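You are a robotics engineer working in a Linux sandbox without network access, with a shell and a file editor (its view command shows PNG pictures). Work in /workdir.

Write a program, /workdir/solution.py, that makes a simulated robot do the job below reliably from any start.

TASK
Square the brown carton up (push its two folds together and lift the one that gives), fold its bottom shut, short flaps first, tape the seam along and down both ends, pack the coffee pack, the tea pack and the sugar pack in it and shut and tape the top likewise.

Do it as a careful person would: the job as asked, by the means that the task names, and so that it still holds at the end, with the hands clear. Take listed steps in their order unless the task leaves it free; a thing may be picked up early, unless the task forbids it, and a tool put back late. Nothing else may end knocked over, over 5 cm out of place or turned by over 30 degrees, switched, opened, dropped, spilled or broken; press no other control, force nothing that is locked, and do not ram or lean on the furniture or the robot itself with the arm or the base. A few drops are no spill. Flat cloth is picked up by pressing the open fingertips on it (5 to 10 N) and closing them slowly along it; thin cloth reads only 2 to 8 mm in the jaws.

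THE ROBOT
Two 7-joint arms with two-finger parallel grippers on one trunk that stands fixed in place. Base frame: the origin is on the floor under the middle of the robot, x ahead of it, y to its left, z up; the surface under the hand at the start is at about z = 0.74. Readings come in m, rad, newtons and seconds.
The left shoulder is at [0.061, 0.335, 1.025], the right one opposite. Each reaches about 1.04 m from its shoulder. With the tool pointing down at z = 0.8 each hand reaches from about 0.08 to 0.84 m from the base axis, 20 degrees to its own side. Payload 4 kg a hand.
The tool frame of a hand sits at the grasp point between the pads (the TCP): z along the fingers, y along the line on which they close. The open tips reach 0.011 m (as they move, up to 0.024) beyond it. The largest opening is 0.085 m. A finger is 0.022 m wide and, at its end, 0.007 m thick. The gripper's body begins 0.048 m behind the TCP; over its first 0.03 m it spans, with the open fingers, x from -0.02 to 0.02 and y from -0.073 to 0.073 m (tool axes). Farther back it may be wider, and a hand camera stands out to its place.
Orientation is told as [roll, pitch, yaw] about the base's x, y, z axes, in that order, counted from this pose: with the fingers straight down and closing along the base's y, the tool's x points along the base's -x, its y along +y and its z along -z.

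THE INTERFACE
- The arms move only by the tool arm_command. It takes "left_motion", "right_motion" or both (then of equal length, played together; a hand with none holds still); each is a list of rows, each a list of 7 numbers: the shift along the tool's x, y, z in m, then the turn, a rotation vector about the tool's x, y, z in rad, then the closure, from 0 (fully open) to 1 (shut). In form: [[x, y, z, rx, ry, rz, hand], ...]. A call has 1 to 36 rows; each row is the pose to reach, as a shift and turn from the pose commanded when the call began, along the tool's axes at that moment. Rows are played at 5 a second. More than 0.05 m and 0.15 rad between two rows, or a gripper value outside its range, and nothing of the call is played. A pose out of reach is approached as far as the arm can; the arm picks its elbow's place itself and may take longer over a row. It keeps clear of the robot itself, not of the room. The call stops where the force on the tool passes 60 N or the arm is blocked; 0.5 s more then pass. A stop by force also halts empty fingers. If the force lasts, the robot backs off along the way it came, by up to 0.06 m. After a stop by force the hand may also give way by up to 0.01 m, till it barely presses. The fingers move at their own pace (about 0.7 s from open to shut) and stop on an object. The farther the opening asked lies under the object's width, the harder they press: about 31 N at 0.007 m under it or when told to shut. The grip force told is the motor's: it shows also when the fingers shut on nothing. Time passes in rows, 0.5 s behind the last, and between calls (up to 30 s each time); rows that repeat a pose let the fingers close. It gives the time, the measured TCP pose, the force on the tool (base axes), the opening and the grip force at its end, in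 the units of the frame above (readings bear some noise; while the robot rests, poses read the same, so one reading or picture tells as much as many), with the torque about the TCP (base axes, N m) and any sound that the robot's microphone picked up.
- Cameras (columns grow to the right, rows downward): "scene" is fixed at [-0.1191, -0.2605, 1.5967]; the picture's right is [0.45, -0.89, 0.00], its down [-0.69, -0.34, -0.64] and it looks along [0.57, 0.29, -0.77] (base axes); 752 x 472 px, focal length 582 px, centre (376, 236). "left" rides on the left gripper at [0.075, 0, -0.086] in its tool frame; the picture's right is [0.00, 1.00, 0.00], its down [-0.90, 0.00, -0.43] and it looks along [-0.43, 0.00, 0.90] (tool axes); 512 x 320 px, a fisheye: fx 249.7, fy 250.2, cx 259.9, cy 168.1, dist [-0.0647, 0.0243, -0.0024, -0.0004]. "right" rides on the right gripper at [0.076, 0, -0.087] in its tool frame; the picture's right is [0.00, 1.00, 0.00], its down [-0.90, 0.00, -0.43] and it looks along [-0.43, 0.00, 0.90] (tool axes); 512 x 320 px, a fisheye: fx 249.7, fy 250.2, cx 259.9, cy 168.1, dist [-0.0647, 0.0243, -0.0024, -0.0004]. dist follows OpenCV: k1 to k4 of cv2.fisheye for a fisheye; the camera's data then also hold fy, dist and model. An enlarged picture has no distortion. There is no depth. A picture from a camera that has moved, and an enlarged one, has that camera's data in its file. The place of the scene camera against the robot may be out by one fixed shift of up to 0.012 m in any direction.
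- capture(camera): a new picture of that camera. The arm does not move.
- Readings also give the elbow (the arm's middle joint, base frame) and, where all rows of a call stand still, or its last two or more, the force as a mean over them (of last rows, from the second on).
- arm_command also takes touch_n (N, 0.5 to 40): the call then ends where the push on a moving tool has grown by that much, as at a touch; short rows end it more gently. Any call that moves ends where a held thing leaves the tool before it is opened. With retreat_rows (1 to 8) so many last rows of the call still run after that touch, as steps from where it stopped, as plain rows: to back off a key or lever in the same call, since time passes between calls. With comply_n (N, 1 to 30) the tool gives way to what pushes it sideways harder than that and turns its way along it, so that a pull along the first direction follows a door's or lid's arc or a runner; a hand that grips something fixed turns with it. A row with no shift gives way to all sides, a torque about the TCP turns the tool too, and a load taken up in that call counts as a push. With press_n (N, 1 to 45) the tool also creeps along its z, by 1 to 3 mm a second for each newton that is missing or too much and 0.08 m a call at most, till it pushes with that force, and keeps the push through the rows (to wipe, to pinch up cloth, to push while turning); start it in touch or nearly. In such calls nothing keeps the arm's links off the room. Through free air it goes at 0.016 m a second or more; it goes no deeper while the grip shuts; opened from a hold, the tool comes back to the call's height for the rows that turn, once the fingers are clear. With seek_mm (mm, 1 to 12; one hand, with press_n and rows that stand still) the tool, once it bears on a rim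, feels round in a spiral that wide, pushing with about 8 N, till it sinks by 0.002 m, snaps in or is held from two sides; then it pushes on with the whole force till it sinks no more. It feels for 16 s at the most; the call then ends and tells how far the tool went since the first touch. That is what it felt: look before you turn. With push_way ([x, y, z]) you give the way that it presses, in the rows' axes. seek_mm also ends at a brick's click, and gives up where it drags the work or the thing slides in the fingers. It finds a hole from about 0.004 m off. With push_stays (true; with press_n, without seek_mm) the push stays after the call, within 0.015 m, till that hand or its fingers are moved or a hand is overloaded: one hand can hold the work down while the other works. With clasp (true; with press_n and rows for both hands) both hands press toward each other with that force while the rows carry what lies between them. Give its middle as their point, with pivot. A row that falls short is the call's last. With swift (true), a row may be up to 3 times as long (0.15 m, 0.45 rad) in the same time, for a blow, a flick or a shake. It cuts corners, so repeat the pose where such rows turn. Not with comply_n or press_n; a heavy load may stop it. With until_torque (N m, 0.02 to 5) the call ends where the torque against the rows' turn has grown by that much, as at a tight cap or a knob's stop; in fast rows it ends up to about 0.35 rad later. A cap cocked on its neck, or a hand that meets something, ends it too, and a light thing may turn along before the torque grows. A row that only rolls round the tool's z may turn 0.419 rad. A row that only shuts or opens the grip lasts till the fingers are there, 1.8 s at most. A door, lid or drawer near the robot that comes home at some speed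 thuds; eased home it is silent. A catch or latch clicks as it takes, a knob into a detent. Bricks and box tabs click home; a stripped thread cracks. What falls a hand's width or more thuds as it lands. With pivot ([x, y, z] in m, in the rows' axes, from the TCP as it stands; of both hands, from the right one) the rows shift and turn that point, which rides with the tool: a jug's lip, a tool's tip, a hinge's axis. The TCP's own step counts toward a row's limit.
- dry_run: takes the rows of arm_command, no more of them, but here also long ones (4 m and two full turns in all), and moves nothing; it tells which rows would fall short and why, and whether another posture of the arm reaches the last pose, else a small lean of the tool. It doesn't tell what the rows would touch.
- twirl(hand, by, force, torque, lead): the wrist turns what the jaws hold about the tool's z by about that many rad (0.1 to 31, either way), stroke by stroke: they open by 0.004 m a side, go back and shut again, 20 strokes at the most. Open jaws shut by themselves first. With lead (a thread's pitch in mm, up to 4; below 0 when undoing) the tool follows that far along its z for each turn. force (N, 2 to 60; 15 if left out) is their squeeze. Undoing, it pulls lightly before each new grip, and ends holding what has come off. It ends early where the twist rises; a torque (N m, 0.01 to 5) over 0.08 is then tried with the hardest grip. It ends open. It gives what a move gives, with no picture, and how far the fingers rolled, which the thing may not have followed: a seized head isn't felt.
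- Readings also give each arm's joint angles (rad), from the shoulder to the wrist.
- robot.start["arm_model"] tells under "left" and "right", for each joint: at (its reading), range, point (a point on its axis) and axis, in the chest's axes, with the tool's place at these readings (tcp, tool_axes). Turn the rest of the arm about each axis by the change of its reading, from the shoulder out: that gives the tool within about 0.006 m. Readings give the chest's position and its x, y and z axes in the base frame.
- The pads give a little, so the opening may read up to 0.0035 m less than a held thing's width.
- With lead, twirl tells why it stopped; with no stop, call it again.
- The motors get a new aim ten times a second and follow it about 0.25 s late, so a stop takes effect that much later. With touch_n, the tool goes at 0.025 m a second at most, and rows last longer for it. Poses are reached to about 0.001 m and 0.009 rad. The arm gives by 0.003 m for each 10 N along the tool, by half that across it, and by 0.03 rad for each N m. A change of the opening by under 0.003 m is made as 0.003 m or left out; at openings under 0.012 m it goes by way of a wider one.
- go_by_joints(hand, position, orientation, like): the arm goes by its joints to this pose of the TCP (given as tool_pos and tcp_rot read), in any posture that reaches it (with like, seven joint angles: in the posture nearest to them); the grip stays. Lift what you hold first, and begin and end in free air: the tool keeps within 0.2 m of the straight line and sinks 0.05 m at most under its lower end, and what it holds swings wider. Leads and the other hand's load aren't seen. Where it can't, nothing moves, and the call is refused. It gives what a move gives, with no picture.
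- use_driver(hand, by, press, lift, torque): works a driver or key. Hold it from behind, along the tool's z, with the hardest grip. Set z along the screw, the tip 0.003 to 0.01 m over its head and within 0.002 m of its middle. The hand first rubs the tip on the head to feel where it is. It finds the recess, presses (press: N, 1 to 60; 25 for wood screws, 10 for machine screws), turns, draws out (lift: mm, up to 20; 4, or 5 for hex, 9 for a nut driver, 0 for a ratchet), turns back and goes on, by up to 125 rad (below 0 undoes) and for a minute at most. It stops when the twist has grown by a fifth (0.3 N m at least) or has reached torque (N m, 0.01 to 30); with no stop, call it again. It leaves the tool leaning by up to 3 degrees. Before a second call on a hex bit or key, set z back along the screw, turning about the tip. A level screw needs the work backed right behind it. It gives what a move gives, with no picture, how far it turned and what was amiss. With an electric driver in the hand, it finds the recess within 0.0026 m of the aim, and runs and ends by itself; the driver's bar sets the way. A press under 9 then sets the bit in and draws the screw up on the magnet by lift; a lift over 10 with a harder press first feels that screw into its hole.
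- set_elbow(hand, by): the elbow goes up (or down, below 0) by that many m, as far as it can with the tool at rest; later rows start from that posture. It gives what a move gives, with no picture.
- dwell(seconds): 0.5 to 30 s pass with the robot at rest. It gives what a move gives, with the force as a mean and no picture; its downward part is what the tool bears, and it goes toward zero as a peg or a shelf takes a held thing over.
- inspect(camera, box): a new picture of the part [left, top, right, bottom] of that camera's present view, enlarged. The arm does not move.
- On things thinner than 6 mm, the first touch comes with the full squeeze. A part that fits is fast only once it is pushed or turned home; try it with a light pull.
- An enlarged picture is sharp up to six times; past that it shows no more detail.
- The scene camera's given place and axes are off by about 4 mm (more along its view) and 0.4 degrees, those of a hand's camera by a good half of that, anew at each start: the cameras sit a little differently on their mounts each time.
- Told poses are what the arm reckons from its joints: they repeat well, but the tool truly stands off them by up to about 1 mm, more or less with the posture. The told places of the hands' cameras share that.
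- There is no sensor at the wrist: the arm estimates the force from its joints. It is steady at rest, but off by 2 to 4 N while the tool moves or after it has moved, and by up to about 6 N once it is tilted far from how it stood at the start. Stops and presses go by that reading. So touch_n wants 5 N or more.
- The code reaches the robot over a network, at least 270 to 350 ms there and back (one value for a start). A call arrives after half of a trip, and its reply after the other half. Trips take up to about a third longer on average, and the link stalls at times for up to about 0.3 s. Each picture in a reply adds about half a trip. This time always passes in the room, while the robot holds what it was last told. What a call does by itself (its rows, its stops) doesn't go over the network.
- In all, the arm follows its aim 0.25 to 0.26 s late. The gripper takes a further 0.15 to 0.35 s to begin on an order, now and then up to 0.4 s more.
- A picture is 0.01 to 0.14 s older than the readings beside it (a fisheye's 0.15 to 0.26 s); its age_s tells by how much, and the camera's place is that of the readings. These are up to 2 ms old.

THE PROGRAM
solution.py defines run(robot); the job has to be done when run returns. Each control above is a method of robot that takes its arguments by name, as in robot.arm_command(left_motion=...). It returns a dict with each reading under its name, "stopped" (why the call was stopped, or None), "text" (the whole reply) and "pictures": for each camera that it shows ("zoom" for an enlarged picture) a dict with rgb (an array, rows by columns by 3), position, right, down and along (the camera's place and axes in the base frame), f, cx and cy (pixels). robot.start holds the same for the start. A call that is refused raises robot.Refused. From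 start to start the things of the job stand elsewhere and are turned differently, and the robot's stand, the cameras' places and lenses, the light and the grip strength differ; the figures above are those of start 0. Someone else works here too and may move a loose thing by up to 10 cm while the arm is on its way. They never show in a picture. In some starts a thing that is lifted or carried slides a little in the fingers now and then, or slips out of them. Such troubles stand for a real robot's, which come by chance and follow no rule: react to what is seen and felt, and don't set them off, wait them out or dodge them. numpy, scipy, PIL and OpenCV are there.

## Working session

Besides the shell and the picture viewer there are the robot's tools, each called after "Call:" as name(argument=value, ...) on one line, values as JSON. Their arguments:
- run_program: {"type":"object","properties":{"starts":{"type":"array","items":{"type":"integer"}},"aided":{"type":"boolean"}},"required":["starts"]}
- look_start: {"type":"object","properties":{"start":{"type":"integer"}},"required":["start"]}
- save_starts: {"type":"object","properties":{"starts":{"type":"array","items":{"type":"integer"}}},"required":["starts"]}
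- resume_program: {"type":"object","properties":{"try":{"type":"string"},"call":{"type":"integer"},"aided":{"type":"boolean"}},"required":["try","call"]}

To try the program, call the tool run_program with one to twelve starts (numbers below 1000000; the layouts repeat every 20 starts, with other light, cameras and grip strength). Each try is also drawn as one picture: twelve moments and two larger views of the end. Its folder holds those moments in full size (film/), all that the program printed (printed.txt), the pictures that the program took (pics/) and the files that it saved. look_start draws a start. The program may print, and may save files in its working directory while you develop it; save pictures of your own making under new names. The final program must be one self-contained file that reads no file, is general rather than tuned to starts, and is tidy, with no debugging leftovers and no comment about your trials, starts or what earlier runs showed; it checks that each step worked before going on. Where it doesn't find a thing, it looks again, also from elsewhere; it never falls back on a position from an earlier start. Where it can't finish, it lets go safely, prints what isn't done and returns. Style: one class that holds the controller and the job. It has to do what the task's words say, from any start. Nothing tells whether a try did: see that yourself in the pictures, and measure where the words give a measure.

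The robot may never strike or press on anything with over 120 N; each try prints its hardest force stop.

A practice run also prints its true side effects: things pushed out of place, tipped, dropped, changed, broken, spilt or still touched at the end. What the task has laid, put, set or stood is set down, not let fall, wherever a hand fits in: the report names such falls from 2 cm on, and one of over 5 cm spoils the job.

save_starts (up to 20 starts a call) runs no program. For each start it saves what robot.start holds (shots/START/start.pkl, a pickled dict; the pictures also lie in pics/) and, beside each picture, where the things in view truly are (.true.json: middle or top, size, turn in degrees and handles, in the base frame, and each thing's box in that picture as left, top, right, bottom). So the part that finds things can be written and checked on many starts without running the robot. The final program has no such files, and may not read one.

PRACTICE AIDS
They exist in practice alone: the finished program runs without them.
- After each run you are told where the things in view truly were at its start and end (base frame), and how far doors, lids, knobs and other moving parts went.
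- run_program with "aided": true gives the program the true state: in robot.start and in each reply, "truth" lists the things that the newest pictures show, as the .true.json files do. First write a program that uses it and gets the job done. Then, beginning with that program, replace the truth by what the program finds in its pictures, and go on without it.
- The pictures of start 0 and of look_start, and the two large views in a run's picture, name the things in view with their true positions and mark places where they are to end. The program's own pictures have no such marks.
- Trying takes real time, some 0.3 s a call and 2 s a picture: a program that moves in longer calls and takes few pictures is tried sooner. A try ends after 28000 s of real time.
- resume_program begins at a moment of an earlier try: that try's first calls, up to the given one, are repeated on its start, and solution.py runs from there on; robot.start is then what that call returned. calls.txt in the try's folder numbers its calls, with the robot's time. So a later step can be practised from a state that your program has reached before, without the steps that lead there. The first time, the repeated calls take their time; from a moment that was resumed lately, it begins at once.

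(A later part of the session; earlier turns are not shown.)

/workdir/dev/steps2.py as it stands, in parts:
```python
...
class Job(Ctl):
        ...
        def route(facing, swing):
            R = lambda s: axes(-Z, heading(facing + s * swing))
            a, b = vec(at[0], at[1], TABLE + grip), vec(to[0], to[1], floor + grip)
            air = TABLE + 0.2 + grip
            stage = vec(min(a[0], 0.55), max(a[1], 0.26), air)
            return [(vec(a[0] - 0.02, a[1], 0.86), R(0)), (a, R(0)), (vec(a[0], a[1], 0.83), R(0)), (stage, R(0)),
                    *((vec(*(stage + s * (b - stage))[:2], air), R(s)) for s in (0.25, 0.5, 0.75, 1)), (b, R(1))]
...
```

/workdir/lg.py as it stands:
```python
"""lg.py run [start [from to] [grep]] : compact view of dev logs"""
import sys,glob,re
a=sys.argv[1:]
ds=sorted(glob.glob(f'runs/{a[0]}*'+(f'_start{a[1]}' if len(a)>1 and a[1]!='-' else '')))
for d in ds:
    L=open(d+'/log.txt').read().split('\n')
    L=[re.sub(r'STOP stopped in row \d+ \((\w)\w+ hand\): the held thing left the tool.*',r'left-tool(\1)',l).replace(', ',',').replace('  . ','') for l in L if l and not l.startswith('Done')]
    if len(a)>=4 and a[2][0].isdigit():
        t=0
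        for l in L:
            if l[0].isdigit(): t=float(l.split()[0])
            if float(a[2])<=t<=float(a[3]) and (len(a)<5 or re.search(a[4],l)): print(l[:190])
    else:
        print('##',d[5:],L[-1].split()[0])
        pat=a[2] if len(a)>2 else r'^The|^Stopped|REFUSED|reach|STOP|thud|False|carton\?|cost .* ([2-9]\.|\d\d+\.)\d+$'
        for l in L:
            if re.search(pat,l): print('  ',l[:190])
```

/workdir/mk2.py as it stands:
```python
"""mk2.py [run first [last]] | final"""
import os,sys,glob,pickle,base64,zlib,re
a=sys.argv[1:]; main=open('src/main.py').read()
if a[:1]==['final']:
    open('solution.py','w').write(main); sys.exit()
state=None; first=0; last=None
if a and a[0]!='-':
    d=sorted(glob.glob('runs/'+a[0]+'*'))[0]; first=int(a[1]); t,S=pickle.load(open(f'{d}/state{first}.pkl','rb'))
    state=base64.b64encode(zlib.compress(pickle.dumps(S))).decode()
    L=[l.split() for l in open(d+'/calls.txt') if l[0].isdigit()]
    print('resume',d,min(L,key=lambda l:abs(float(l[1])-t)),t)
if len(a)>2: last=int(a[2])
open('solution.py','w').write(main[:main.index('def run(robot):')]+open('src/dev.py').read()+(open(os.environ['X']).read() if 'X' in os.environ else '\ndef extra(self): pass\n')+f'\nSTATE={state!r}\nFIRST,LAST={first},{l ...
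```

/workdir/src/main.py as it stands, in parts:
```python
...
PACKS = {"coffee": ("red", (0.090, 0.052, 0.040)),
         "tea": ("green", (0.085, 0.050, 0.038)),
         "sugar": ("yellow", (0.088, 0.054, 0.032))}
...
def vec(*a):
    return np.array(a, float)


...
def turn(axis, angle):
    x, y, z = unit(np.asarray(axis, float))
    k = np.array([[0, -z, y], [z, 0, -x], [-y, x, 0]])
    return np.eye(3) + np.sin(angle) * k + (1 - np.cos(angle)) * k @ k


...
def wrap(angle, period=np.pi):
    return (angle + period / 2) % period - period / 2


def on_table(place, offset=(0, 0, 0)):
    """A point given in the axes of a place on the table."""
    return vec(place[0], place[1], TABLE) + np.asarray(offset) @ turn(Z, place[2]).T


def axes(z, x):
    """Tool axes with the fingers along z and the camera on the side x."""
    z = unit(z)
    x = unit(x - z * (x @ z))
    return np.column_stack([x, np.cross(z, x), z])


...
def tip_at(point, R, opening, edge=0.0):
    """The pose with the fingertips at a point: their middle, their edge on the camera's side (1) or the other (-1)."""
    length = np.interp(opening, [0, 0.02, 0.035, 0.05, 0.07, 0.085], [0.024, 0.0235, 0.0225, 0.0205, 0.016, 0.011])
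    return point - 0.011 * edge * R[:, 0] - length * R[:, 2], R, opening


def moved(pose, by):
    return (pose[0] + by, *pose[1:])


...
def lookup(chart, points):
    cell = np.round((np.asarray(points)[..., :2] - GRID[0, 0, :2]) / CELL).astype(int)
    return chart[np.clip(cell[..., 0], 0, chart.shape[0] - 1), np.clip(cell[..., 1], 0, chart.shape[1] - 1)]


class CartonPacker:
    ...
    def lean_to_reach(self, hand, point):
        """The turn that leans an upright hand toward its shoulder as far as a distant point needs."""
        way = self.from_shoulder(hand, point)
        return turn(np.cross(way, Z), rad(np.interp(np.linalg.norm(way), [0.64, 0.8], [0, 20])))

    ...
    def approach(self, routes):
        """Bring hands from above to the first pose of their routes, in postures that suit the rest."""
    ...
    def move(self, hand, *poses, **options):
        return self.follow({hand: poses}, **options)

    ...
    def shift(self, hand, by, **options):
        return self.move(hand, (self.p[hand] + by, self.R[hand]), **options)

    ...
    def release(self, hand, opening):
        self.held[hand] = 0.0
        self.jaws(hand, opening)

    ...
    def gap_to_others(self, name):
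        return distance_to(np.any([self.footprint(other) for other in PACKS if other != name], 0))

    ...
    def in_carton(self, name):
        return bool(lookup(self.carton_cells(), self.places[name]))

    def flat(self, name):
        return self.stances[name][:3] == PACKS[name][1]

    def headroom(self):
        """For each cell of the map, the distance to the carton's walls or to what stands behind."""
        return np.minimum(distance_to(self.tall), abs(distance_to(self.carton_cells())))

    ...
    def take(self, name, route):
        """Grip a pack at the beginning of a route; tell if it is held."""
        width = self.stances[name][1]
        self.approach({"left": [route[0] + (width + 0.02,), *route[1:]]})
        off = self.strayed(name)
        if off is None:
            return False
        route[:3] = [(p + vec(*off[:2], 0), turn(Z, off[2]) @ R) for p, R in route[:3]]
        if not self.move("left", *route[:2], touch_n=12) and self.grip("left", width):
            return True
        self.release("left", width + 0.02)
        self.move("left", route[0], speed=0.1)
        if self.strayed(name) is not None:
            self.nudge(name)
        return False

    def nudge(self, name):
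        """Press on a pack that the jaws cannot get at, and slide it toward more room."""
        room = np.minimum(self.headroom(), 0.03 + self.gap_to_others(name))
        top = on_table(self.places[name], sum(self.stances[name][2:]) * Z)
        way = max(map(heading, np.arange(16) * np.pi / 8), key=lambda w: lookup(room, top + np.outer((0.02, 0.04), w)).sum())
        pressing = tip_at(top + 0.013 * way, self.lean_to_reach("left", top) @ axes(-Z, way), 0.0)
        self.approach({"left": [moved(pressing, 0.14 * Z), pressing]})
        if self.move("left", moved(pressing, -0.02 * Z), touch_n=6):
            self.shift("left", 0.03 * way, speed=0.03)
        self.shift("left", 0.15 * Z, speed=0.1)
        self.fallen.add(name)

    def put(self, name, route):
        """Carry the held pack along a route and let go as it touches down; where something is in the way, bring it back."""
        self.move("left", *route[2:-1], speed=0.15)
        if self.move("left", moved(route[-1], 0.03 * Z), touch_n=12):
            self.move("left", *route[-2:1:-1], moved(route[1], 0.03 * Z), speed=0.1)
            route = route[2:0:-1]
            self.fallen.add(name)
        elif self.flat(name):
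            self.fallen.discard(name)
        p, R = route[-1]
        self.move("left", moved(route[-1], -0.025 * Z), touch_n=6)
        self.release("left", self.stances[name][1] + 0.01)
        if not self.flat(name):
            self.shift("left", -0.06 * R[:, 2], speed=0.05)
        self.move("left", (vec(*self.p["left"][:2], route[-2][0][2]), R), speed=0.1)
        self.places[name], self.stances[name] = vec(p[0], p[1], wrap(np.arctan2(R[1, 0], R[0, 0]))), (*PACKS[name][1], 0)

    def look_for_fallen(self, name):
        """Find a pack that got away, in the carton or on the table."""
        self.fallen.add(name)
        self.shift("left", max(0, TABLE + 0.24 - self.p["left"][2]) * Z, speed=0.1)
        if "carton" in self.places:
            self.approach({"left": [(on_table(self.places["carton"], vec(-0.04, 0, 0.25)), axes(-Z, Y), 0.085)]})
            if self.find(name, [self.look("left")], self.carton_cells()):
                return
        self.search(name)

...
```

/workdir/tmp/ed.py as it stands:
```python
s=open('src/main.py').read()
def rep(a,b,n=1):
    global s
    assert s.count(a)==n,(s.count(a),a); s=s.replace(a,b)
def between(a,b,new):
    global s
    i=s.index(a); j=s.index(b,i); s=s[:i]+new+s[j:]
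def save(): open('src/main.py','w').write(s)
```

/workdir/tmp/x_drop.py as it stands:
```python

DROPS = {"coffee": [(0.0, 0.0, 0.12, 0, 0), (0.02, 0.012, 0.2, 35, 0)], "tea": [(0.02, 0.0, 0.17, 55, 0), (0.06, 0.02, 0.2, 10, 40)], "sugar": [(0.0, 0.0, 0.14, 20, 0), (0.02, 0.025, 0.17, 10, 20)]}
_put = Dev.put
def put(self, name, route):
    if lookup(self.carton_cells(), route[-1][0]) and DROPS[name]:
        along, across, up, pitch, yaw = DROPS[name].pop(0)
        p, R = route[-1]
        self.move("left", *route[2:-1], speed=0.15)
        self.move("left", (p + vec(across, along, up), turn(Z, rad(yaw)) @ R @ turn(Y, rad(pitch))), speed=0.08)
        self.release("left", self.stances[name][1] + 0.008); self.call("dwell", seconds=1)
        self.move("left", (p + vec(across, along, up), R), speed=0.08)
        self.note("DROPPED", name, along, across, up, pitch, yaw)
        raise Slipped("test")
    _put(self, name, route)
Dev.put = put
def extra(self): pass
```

Call:
resume_program(try="047_start110", call=257, aided=true)

```text
start 110: the program ran to its end; ended at 1343 s after 232 calls; force stops 0; side effects: coffee pack was dropped, not set down; coffee pack was let fall 18 cm into its place; picture: runs/050_start110/film.png
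truly, at the start (base frame, m): brown carton middle [0.411, -0.113, 0.742], turned -87.0 degrees; coffee pack middle [0.395, 0.167, 0.76], turned 95.0 degrees; brown carton inside top [0.366, -0.115, 0.813], turned -87.0 degrees; tea pack middle [0.556, 0.083, 0.759], turned 105.0 degrees; sugar pack middle [0.683, 0.17, 0.756], turned 131.0 degrees; brown carton back top flap middle [0.504, -0.248, 0.751], turned to 0.0 degrees (shut 90.0, open 0.0); serving board middle [0.53, 0.415, 0.748], turned -90.0 degrees; brown carton back wall middle [0.418, -0.252, 0.751], turned to 178.0 degrees (shut 90.0, open 0.0); brown carton front top flap middle [0.497, -0.108, 0.742], turned to 0.0 degrees (shut 90.0, open 0.0); brown carton left top flap middle [0.491, -0.078, 0.748], turned to 0.0 degrees (shut 90.0, open 0.0); brown carton left wall middle [0.409, -0.083, 0.748], turned to 2.0 degrees (shut 90.0, open 0.0); brown carton back bottom flap middle [0.332, -0.257, 0.751], turned to 0.0 degrees (shut 90.0, open 0.0); carton leaflet middle [0.783, -0.196, 0.873], turned -81.0 degrees; brown carton front bottom flap middle [0.324, -0.117, 0.742], turned to 0.0 degrees (shut 90.0, open 0.0); brown carton left bottom flap middle [0.327, -0.087, 0.748], turned to 0.0 degrees (shut 90.0, open 0.0); red tape gun middle [0.619, -0.525, 0.769], turned 6.0 degrees
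truly, at the end (base frame, m): brown carton middle [0.509, -0.149, 0.793], turned -89.0 degrees; coffee pack middle [0.423, -0.114, 0.767], turned 107.0 degrees; brown carton inside top [0.437, -0.15, 0.748], turned -89.0 degrees; tea pack middle [0.556, 0.083, 0.759], turned 105.0 degrees; sugar pack middle [0.683, 0.17, 0.756], turned 131.0 degrees; brown carton back top flap middle [0.364, -0.155, 0.879], turned to -1.5 degrees (shut 90.0, open 0.0); brown carton left top flap middle [0.435, -0.05, 0.875], turned to -1.2 degrees (shut 90.0, open 0.0); brown carton front top flap middle [0.509, -0.149, 0.88], turned to -1.2 degrees (shut 90.0, open 0.0); brown carton right top flap middle [0.438, -0.254, 0.875], turned to 0.0 degrees (shut 90.0, open 0.0); brown carton left wall middle [0.435, -0.05, 0.793], turned to 88.2 degrees (shut 90.0, open 0.0); brown carton back wall middle [0.365, -0.155, 0.792], turned to 91.8 degrees (shut 90.0, open 0.0); brown carton right wall middle [0.438, -0.254, 0.793], turned to 88.2 degrees (shut 90.0, open 0.0); brown carton left bottom flap middle [0.437, -0.086, 0.746], turned to 89.6 degrees (shut 90.0, open 0.0); brown carton back bottom flap middle [0.401, -0.155, 0.742], turned to 89.6 degrees (shut 90.0, open 0.0); brown carton front bottom flap middle [0.473, -0.15, 0.742], turned to 89.8 degrees (shut 90.0, open 0.0); brown carton right bottom flap middle [0.437, -0.218, 0.746], turned to 89.7 degrees (shut 90.0, open 0.0)
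truly, parts that move: brown carton back top flap turns from 90 (shut) to 0 (open) degrees: 0 at the start, -1.5 to 1.4 on the way, -1.5 at the end; brown carton back wall turns from 90 (shut) to 0 (open) degrees: 178 at the start, 91.8 to 178 on the way, 91.8 at the end; brown carton front top flap turns from 90 (shut) to 0 (open) degrees: 0 at the start, -1.8 to 0 on the way, -1.2 at the end; brown carton left top flap turns from 90 (shut) to 0 (open) degrees: 0 at the start, -1.3 to 0 on the way, -1.2 at the end; brown carton left wall turns from 90 (shut) to 0 (open) degrees: 2 at the start, 2 to 88.2 on the way, 88.2 at the end; brown carton back bottom flap turns from 90 (shut) to 0 (open) degrees: 0 at the start, 0 to 89.9 on the way, 89.6 at the end; brown carton front bottom flap turns from 90 (shut) to 0 (open) degrees: 0 at the start, 0 to 90.2 on the way, 89.8 at the end; brown carton left bottom flap turns from 90 (shut) to 0 (open) degrees: 0 at the start, 0 to 89.9 on the way, 89.6 at the end
The coffee slipped out of the hand; looking for it.
The coffee slipped out of the hand; looking for it.
Stopped, because the coffee could not be carried. Not done: pack the coffee, the tea and the sugar; extra
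```

```bash
cd /workdir && python3 lg.py 050 110 780 2400 'find|stowed|NUDGE|Stop|STOP|DROP|reach|(put|take|nudge).*touch' | cut -c1-150
```

```text
806 find coffee True [0.396,0.167,-1.488] [1.0] err [0.9,0.2] -0.3
825 DROPPED coffee 0.0 0.0 0.12 0 0
840 find coffee True [0.442,-0.102,1.496] [0.72,0.51,0.5,0.39] err [-1.5,0.3] -0.3 (0.09,0.052,0.04,0) 0.767
857 find coffee True [0.444,-0.098,1.462] [0.93,0.59,0.57,0.47] err [0.8,4.0] -2.2 (0.09,0.052,0.04,0) 0.767
882 put l[0.4519,0.06,0.7789] F[-0.8,1.5,0.4] w0.0511 ! touch
892 find coffee True [0.446,0.061,-0.006] [1.0] err [0.5,0.7] -0.4
913 DROPPED coffee 0.02 0.012 0.2 35 0
928 find coffee True [0.42,-0.103,-1.28] [0.9,0.56,0.53,0.53] err [-1.0,1.0] -0.3 (0.09,0.052,0.04,0) 0.767
945 find coffee True [0.42,-0.099,-1.27] [0.94,0.61,0.57,0.47] err [-1.2,4.8] 0.2 (0.09,0.052,0.04,0) 0.767
948 take l[0.4241,-0.1109,0.8851] F[-0.2,0.3,2.2] w0.0725 ! touch
950 find coffee True [0.42,-0.1,-1.27] [0.9,0.61,0.6,0.49] err [-1.5,4.0] 0.2 (0.09,0.052,0.04,0) 0.767
950 NUDGE coffee
964 nudge l[0.4283,-0.1088,0.8108] F[0.7,0.8,3.4] w0.0 ! touch
977 find coffee True [0.43,-0.109,-1.212] [0.96,0.76,0.67,0.51] err [-1.0,3.0] -0.5 (0.09,0.052,0.04,0) 0.767
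981 take l[0.4346,-0.1208,0.8845] F[-1.1,1.1,2.3] w0.0729 ! touch
983 find coffee True [0.429,-0.108,-1.19] [0.92,0.62,0.6,0.48] err [-2.0,4.2] 0.8 (0.09,0.052,0.04,0) 0.767
983 NUDGE coffee
997 nudge l[0.4336,-0.119,0.8109] F[-0.6,1.6,3.2] w0.0 ! touch
1009 find coffee True [0.427,-0.108,-1.193] [0.89,0.61,0.58,0.49] err [-2.5,3.5] 1.6 (0.09,0.052,0.04,0) 0.767
1012 take l[0.4313,-0.1195,0.8846] F[0.1,-0.2,2.0] w0.0725 ! touch
1014 find coffee True [0.427,-0.109,-1.209] [0.91,0.64,0.55,0.48] err [-2.0,3.2] 0.7 (0.09,0.052,0.04,0) 0.767
1014 NUDGE coffee
1027 nudge l[0.4323,-0.1206,0.8109] F[-0.1,0.7,1.8] w0.0 ! touch
1038 find coffee True [0.426,-0.109,-1.217] [0.95,0.62,0.6,0.47] err [-0.7,3.3] 0.3 (0.09,0.052,0.04,0) 0.767
1042 take l[0.4311,-0.1203,0.8846] F[-1.1,1.0,2.9] w0.0722 ! touch
1044 find coffee True [0.425,-0.109,-1.231] [0.93,0.62,0.58,0.49] err [-2.0,4.0] 0.4 (0.09,0.052,0.04,0) 0.767
1044 NUDGE coffee
1058 nudge l[0.4302,-0.1206,0.8109] F[-0.4,1.2,3.2] w0.0 ! touch
1069 find coffee True [0.425,-0.109,-1.231] [0.94,0.64,0.64,0.48] err [-1.0,3.5] 0.4 (0.09,0.052,0.04,0) 0.767
1073 take l[0.4299,-0.1208,0.884] F[-0.1,0.3,1.8] w0.0725 ! touch
1075 find coffee True [0.425,-0.11,-1.236] [0.95,0.59,0.58,0.49] err [-1.2,3.3] 0.2 (0.09,0.052,0.04,0) 0.767
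1075 NUDGE coffee
1087 nudge l[0.43,-0.1215,0.8108] F[-0.9,0.2,2.3] w0.0 ! touch
1098 find coffee True [0.424,-0.109,-1.231] [0.95,0.62,0.59,0.47] err [-2.0,4.0] 0.4 (0.09,0.052,0.04,0) 0.767
1102 take l[0.4285,-0.1208,0.8847] F[0.1,1.3,2.2] w0.0722 ! touch
1104 find coffee True [0.425,-0.109,-1.251] [0.98,0.61,0.57,0.47] err [-0.5,3.5] -0.7 (0.09,0.052,0.04,0) 0.767
1104 NUDGE coffee
1118 nudge l[0.4299,-0.1213,0.8108] F[-0.1,-0.1,2.5] w0.0 ! touch
1130 find coffee True [0.424,-0.109,-1.231] [0.9,0.6,0.57,0.48] err [-1.5,3.5] 0.4 (0.09,0.052,0.04,0) 0.767
1133 take l[0.4274,-0.1208,0.885] F[-0.5,0.9,2.1] w0.0725 ! touch
1136 find coffee True [0.424,-0.11,-1.236] [0.9,0.59,0.57,0.48] err [-1.5,3.0] 0.2 (0.09,0.052,0.04,0) 0.767
1136 NUDGE coffee
1148 nudge l[0.4294,-0.1221,0.8111] F[0.2,2.0,3.6] w0.0 ! touch
1161 find coffee True [0.424,-0.109,-1.256] [0.98,0.64,0.58,0.48] err [-1.2,3.5] -0.9 (0.09,0.052,0.04,0) 0.767
1164 take l[0.4279,-0.1213,0.884] F[0.5,1.5,3.9] w0.0725 ! touch
1166 find coffee True [0.424,-0.11,-1.284] [0.98,0.67,0.62,0.48] err [-0.5,3.5] -1.6 (0.09,0.052,0.04,0) 0.767
1166 NUDGE coffee
1180 nudge l[0.4281,-0.1226,0.8111] F[-0.5,1.1,2.2] w0.0 ! touch
1192 find coffee True [0.423,-0.11,-1.251] [0.9,0.66,0.62,0.48] err [-1.5,3.5] 0.3 (0.09,0.052,0.04,0) 0.767
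1196 take l[0.4256,-0.1223,0.8849] F[-0.9,0.2,3.0] w0.0722 ! touch
1198 find coffee True [0.422,-0.11,-1.256] [0.92,0.61,0.59,0.51] err [-1.7,3.5] 0.1 (0.09,0.052,0.04,0) 0.767
1198 NUDGE coffee
1212 nudge l[0.4277,-0.1223,0.8109] F[-1.0,-0.5,3.6] w0.0 ! touch
1223 find coffee True [0.423,-0.11,-1.256] [0.91,0.64,0.62,0.48] err [-1.5,3.8] 0.1 (0.09,0.052,0.04,0) 0.767
1227 take l[0.4263,-0.1216,0.8845] F[-0.3,0.7,2.2] w0.0722 ! touch
1229 find coffee True [0.423,-0.11,-1.27] [0.95,0.63,0.62,0.5] err [-1.0,3.5] -0.8 (0.09,0.052,0.04,0) 0.767
1229 NUDGE coffee
1243 nudge l[0.4278,-0.1223,0.8111] F[-1.2,0.7,3.6] w0.0 ! touch
1255 find coffee True [0.422,-0.11,-1.246] [0.92,0.64,0.57,0.5] err [-2.0,4.0] 0.6 (0.09,0.052,0.04,0) 0.767
1258 take l[0.4261,-0.1214,0.8843] F[-0.9,0.5,1.7] w0.0725 ! touch
1260 find coffee True [0.422,-0.11,-1.27] [0.96,0.64,0.63,0.48] err [-1.0,4.0] 0.2 (0.09,0.052,0.04,0) 0.767
1260 NUDGE coffee
1274 nudge l[0.4274,-0.1223,0.8112] F[-0.8,0.6,2.8] w0.0 ! touch
1286 find coffee True [0.422,-0.11,-1.257] [0.94,0.64,0.59,0.47] err [-2.3,4.2] 1.0 (0.09,0.052,0.04,0) 0.767
1290 take l[0.4253,-0.1218,0.8843] F[-1.2,0.6,1.7] w0.0722 ! touch
1292 find coffee True [0.423,-0.11,-1.289] [0.95,0.64,0.63,0.47] err [-0.5,4.0] -0.9 (0.09,0.052,0.04,0) 0.767
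1292 NUDGE coffee
1306 nudge l[0.4273,-0.1222,0.811] F[-1.5,2.3,3.5] w0.0 ! touch
1317 find coffee True [0.422,-0.11,-1.27] [0.93,0.66,0.59,0.48] err [-1.5,3.5] 0.2 (0.09,0.052,0.04,0) 0.767
1321 take l[0.426,-0.1214,0.8836] F[0.2,1.2,2.0] w0.0725 ! touch
1323 find coffee True [0.422,-0.11,-1.26] [0.89,0.63,0.61,0.48] err [-1.5,3.5] 0.8 (0.09,0.052,0.04,0) 0.767
1323 NUDGE coffee
1337 nudge l[0.426,-0.123,0.8112] F[-1.4,1.6,2.3] w0.0 ! touch
Stopped,because the coffee could not be carried. Not done: pack the coffee,the tea and the sugar; extra
```

```bash
cd /workdir && python3 - <<'EOF'
exec(open('tmp/ed.py').read())
between("    def nudge(self","    def put(self",'''    def nudge(self, name):
        """Press on a pack that the jaws cannot get at, and slide it toward the carton's middle line or toward more room."""
        def pressing(share, up):
            """The fingertips swing about the knuckles, which stay over the goal."""
            R = self.lean_to_reach("left", top) @ axes((share - 1) * by - 0.09 * Z, camera)
            return tip_at(top + share * by + up * Z, R, 0.0)

        top = on_table(self.places[name], sum(self.stances[name][2:]) * Z)
        if self.in_carton(name):
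            frame = turn(Z, self.places["carton"][2])
            inward = (on_table(self.places["carton"]) - top) @ frame
            by, camera = frame @ (inward * vec(0.25, 1, 0)), frame[:, 0] * np.copysign(1, inward[0])
        else:
            room = np.minimum(self.headroom(), 0.03 + self.gap_to_others(name))
            camera = max(map(heading, np.arange(16) * np.pi / 8), key=lambda way: lookup(room, top + np.outer((0.02, 0.04), way)).sum())
            by = 0.03 * camera
        self.approach({"left": [pressing(0.5, 0.15), pressing(0.5, 0), pressing(1.5, 0)]})
        if self.move("left", pressing(0.5, -0.02), touch_n=6):
            up = self.p["left"][2] - pressing(0.5, 0)[0][2] - 0.003
            self.move("left", *(pressing(share, up) for share in np.linspace(0.5, 1.55, 5)), speed=0.02)
        self.shift("left", 0.15 * Z, speed=0.1)
        self.fallen.add(name)

''')
save()
EOF
sed -i 's/"coffee": \[(0.0, 0.0, 0.12, 0, 0), /"coffee": [/' tmp/x_drop.py; X=tmp/x_drop.py python3 mk2.py 047_start110 6 7
```

```text
resume runs/047_start110 ['257', '786.6', 's', 'arm_command'] 786.6
```

Call:
resume_program(try="047_start110", call=257, aided=true)

```text
start 110: the program ran to its end; ended at 1651 s after 338 calls; force stops 0; side effects: coffee pack was dropped, not set down; tea pack was dropped, not set down; sugar pack was dropped, not set down; coffee pack was let fall 18 cm into its place; tea pack was let fall 15 cm into its place; sugar pack was let fall 17 cm into its place; picture: runs/051_start110/film.png
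truly, at the start (base frame, m): brown carton middle [0.411, -0.113, 0.742], turned -87.0 degrees; coffee pack middle [0.395, 0.167, 0.76], turned 95.0 degrees; brown carton inside top [0.366, -0.115, 0.813], turned -87.0 degrees; tea pack middle [0.556, 0.083, 0.759], turned 105.0 degrees; sugar pack middle [0.683, 0.17, 0.756], turned 131.0 degrees; brown carton back top flap middle [0.504, -0.248, 0.751], turned to 0.0 degrees (shut 90.0, open 0.0); serving board middle [0.53, 0.415, 0.748], turned -90.0 degrees; brown carton back wall middle [0.418, -0.252, 0.751], turned to 178.0 degrees (shut 90.0, open 0.0); brown carton front top flap middle [0.497, -0.108, 0.742], turned to 0.0 degrees (shut 90.0, open 0.0); brown carton left top flap middle [0.491, -0.078, 0.748], turned to 0.0 degrees (shut 90.0, open 0.0); brown carton left wall middle [0.409, -0.083, 0.748], turned to 2.0 degrees (shut 90.0, open 0.0); brown carton back bottom flap middle [0.332, -0.257, 0.751], turned to 0.0 degrees (shut 90.0, open 0.0); carton leaflet middle [0.783, -0.196, 0.873], turned -81.0 degrees; brown carton front bottom flap middle [0.324, -0.117, 0.742], turned to 0.0 degrees (shut 90.0, open 0.0); brown carton left bottom flap middle [0.327, -0.087, 0.748], turned to 0.0 degrees (shut 90.0, open 0.0); red tape gun middle [0.619, -0.525, 0.769], turned 6.0 degrees
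truly, at the end (base frame, m): brown carton middle [0.517, -0.141, 0.793], turned -92.0 degrees; coffee pack middle [0.444, -0.101, 0.767], turned 89.0 degrees; tea pack middle [0.439, -0.189, 0.766], turned -91.0 degrees; sugar pack middle [0.442, -0.142, 0.802], turned 87.0 degrees; brown carton left top flap middle [0.449, -0.037, 0.875], turned to -1.2 degrees (shut 90.0, open 0.0); brown carton right top flap middle [0.441, -0.241, 0.875], turned to 0.0 degrees (shut 90.0, open 0.0); brown carton back top flap middle [0.373, -0.139, 0.879], turned to -1.5 degrees (shut 90.0, open 0.0); brown carton front top flap middle [0.518, -0.141, 0.879], turned to -1.4 degrees (shut 90.0, open 0.0); brown carton left wall middle [0.449, -0.038, 0.792], turned to 88.2 degrees (shut 90.0, open 0.0); brown carton right wall middle [0.441, -0.241, 0.792], turned to 88.2 degrees (shut 90.0, open 0.0); brown carton back wall middle [0.374, -0.139, 0.792], turned to 91.8 degrees (shut 90.0, open 0.0); brown carton left bottom flap middle [0.449, -0.074, 0.746], turned to 89.7 degrees (shut 90.0, open 0.0); brown carton right bottom flap middle [0.442, -0.206, 0.746], turned to 89.7 degrees (shut 90.0, open 0.0); brown carton front bottom flap middle [0.482, -0.139, 0.742], turned to 89.9 degrees (shut 90.0, open 0.0); brown carton back bottom flap middle [0.409, -0.14, 0.742], turned to 89.9 degrees (shut 90.0, open 0.0); red tape gun middle [0.62, -0.525, 0.769], turned 7.0 degrees
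truly, parts that move: brown carton back top flap turns from 90 (shut) to 0 (open) degrees: 0 at the start, -1.9 to 9.9 on the way, -1.5 at the end; brown carton back wall turns from 90 (shut) to 0 (open) degrees: 178 at the start, 91.8 to 178 on the way, 91.8 at the end; brown carton front top flap turns from 90 (shut) to 0 (open) degrees: 0 at the start, -2 to 0 on the way, -1.4 at the end; brown carton left top flap turns from 90 (shut) to 0 (open) degrees: 0 at the start, -1.3 to 0 on the way, -1.2 at the end; brown carton left wall turns from 90 (shut) to 0 (open) degrees: 2 at the start, 2 to 88.2 on the way, 88.2 at the end; brown carton back bottom flap turns from 90 (shut) to 0 (open) degrees: 0 at the start, 0 to 89.9 on the way, 89.9 at the end; brown carton front bottom flap turns from 90 (shut) to 0 (open) degrees: 0 at the start, 0 to 90.2 on the way, 89.9 at the end; brown carton left bottom flap turns from 90 (shut) to 0 (open) degrees: 0 at the start, 0 to 89.9 on the way, 89.7 at the end
The coffee slipped out of the hand; looking for it.
The tea slipped out of the hand; looking for it.
The tea slipped out of the hand; looking for it.
The sugar slipped out of the hand; looking for it.
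The sugar slipped out of the hand; looking for it.
```

```bash
cd /workdir && python3 lg.py 051 110 780 3400 'find|stowed|NUDGE|Stop|STOP|DROP|reach|(put|take).*touch|nudge' | sed 's/\] \[\([0-9.]*\),[0-9.,]*\]/] \1/' | cut -c1-120 | head -70
```

```text
806 find coffee True [0.396,0.167,-1.49] [1.0] err [1.0,0.3] -0.4
826 DROPPED coffee 0.02 0.012 0.2 35 0
841 find coffee True [0.415,-0.09,-1.183] 0.83 err [-1.0,0.0] 0.2 (0.09,0.052,0.04,0) 0.767
857 find coffee True [0.415,-0.086,-1.183] 0.93 err [-1.0,3.5] 0.2 (0.09,0.052,0.04,0) 0.767
860 take l[0.4201,-0.0971,0.8897] F[-0.2,1.8,2.6] w0.0725 ! touch
862 find coffee True [0.416,-0.086,-1.236] 0.91 err [0.0,3.8] -2.8 (0.09,0.052,0.04,0) 0.767
862 NUDGE coffee
876 nudge l[0.432,-0.0961,0.8119] F[-1.5,1.0,3.1] w0.0 ! touch
879 nudge l[0.452,-0.1081,0.8121] F[-1.8,3.1,7.5] w0.0
882 nudge l[0.452,-0.108,0.9588] F[-0.8,0.8,0.6] w0.0
890 find coffee True [0.436,-0.097,-1.227] 0.98 err [-1.7,3.3] -0.3 (0.09,0.052,0.04,0) 0.767
898 find coffee True [0.437,-0.096,-1.212] 0.93 err [-1.5,4.0] 0.5 (0.09,0.052,0.04,0) 0.767
902 take l[0.4416,-0.1077,0.8855] F[-0.1,1.1,2.2] w0.0718 ! touch
904 find coffee True [0.436,-0.096,-1.217] 0.93 err [-1.5,4.0] 0.3 (0.09,0.052,0.04,0) 0.767
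904 NUDGE coffee
919 nudge l[0.439,-0.1048,0.8118] F[0.0,0.5,4.7] w0.0 ! touch
920 nudge l[0.4436,-0.113,0.8119] F[-1.5,2.6,7.3] w0.0
923 nudge l[0.4438,-0.1128,0.9587] F[-0.1,-0.4,0.5] w0.0
931 find coffee True [0.437,-0.107,-1.203] 0.93 err [-1.2,2.0] 1.1 (0.09,0.052,0.04,0) 0.767
935 take l[0.4412,-0.1184,0.8833] F[0.0,0.8,3.5] w0.0722 ! touch
937 find coffee True [0.437,-0.106,-1.206] 0.93 err [-1.5,3.2] 0.9 (0.09,0.052,0.04,0) 0.767
937 NUDGE coffee
953 nudge l[0.4398,-0.1121,0.8108] F[-0.9,0.4,2.8] w0.0 ! touch
955 nudge l[0.4423,-0.12,0.8112] F[-1.9,2.2,6.8] w0.0
957 nudge l[0.4423,-0.1195,0.9577] F[-1.2,0.4,1.3] w0.0
966 find coffee True [0.44,-0.118,-1.209] 0.98 err [-0.7,2.2] -0.3 (0.09,0.052,0.04,0) 0.766
974 find coffee True [0.44,-0.116,-1.222] 1.0 err [-1.0,3.5] -1.0 (0.09,0.052,0.04,0) 0.766
997 put l[0.4524,0.0606,0.7787] F[-0.6,0.8,1.8] w0.0511 ! touch
1007 find coffee True [0.444,0.061,0.0] [1.0] err [0.5,-0.0] 0.0
1030 put l[0.4416,-0.111,0.7827] F[-0.9,-0.8,2.1] w0.0511 ! touch
1049 stowed coffee True [0.94] [0.441,-0.1,0.767]
1062 find tea True [0.556,0.083,-1.315] [1.0] err [-0.5,0.4] -0.3
1076 put l[0.4385,-0.1667,0.9677] F[0.0,0.4,2.1] w0.0488 ! left hand out of reach,approached as far as the arm can: row 
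1081 DROPPED tea 0.02 0.0 0.17 55 0
1087 find tea True [0.429,-0.163,0.446] 0.59 err [-4.2,16.2] -74.5 (0.038,0.05,0.085,0) 0.788
1098 find tea True [0.421,-0.177,-1.298] 0.71 err [-12.0,2.0] 5.6 (0.085,0.05,0.038,0) 0.788
1110 find tea True [0.429,-0.16,-1.385] 0.84 err [-4.0,19.0] 0.6 (0.038,0.05,0.085,0) 0.788
1119 find tea True [0.43,-0.161,-1.406] 0.82 err [-3.2,18.0] -0.6 (0.038,0.05,0.085,0) 0.788
1124 take l[0.4325,-0.1728,0.8843] F[0.5,1.3,1.8] w0.0699 ! touch
1127 find tea True [0.429,-0.16,-1.384] 0.81 err [-3.6,18.8] 0.7 (0.038,0.05,0.085,0) 0.788
1127 NUDGE tea
1142 nudge l[0.4362,-0.1575,0.8443] F[-0.7,0.6,3.3] w0.0 ! touch
1144 nudge l[0.4421,-0.1531,0.8439] F[-2.5,-0.3,6.6] w0.0
1146 nudge l[0.4433,-0.1512,0.9905] F[0.2,0.9,0.2] w0.0
1153 find tea True [0.438,-0.166,-1.529] 0.82 err [0.0,20.5] 3.4 (0.038,0.05,0.085,0) 0.784
1177 put l[0.4182,0.0596,0.8275] F[-2.0,2.7,2.2] w0.05 ! touch
1191 find tea True [0.424,0.064,-0.043] 0.97 err [-0.1,-0.1] -0.5 (0.038,0.05,0.085,0) 0.782
1206 find tea True [0.429,0.062,-0.024] 0.74 err [5.0,-2.0] 0.6 (0.038,0.05,0.085,0) 0.782
1222 put l[0.425,0.0648,0.8081] F[-0.2,0.3,3.1] w0.0492 ! touch
1241 find tea True [0.424,0.065,-0.011] 1.0 err [0.5,0.3] 0.4 (0.085,0.05,0.038,0) 0.759
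1262 DROPPED tea 0.06 0.02 0.2 10 40
1268 find tea True [0.463,-0.122,-0.852] 0.99 err [-0.5,-1.5] 0.2 (0.085,0.05,0.038,0.04) 0.805
1290 find tea True [0.465,-0.125,-0.847] 0.93 err [1.0,-4.0] 0.5 (0.085,0.05,0.038,0.04) 0.805
1314 put l[0.4529,0.0607,0.7783] F[-0.5,0.7,0.5] w0.0492 ! touch
1333 find tea True [0.462,0.061,0.0] [1.0] err [0.1,-0.0] 0.0
1355 put l[0.4388,-0.1737,0.8185] F[-0.7,0.8,2.2] w0.0488 ! touch
1367 stowed tea True [0.74] [0.438,-0.189,0.784]
1380 find sugar True [0.684,0.169,-0.856] 1.0 err [0.8,-0.9] -0.1
1400 DROPPED sugar 0.0 0.0 0.14 20 0
1406 find sugar False [0.684,0.169,-0.856] 0.42  (0.088,0.054,0.032,0.04) 0.803
1423 find sugar True [0.442,-0.1,1.505] 0.7 err [-3.3,2.0] -3.8 (0.088,0.054,0.032,0.04) 0.803
1438 find sugar True [0.446,-0.099,1.563] 0.84 err [1.0,2.8] -0.5 (0.088,0.054,0.032,0.04) 0.803
1464 put l[0.4521,0.0602,0.775] F[-1.0,1.4,3.1] w0.054 ! touch
1475 find sugar True [0.443,0.061,0.0] 1.0 err [0.0,-0.3] 0.0
1495 DROPPED sugar 0.02 0.025 0.17 10 20
1501 find sugar False [0.443,0.061,0.0] 0.48  (0.088,0.032,0.054,0) 0.803
1519 find sugar True [0.462,-0.118,-1.272] 0.63 err [-1.3,3.3] -1.9 (0.088,0.054,0.032,0.04) 0.803
1534 find sugar True [0.464,-0.119,-1.249] 0.76 err [1.0,1.8] -0.6 (0.088,0.054,0.032,0.04) 0.803
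1539 take l[0.4615,-0.1085,0.8854] F[-1.8,1.1,3.2] w0.074 ! touch
1542 find sugar True [0.464,-0.119,-1.242] 0.75 err [1.2,2.4] -0.2 (0.088,0.054,0.032,0.04) 0.803
```

```bash
cd /workdir && python3 - <<'EOF'
exec(open('tmp/ed.py').read())
between("    def put(self","    def look_for_fallen",'''    def put(self, name, route):
        """Carry the held pack along a route and let go as it touches down at its end."""
        p, R = route[-1]
        self.move("left", *route[2:-1], speed=0.15)
        self.move("left", moved(route[-1], 0.025 * Z), speed=0.1)
        self.move("left", moved(route[-1], -0.025 * Z), touch_n=6)
        if self.flat(name) and abs(self.p["left"][2] - p[2]) < 0.022:
            self.fallen.discard(name)
        else:
            self.fallen.add(name)
        self.release("left", self.stances[name][1] + 0.01)
        if not self.flat(name):
            self.shift("left", -0.06 * R[:, 2], speed=0.05)
        self.move("left", (vec(*self.p["left"][:2], route[-2][0][2]), R), speed=0.1)
        self.places[name], self.stances[name] = vec(p[0], p[1], wrap(np.arctan2(R[1, 0], R[0, 0]))), (*PACKS[name][1], 0)

''')
rep('''        width = self.stances[name][1]
        self.approach({"left": [route[0] + (width + 0.02,), *route[1:]]})''','''        width = self.stances[name][1]
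        opening = width + (0.012 if self.in_carton(name) else 0.02)
        self.approach({"left": [route[0] + (opening,), *route[1:]]})''')
rep('''        self.release("left", width + 0.02)
        self.move("left", route[0], speed=0.1)''','''        self.release("left", opening)
        self.move("left", route[0], speed=0.1)''')
save()
EOF
python3 mk2.py
```

```text
(no output)
```

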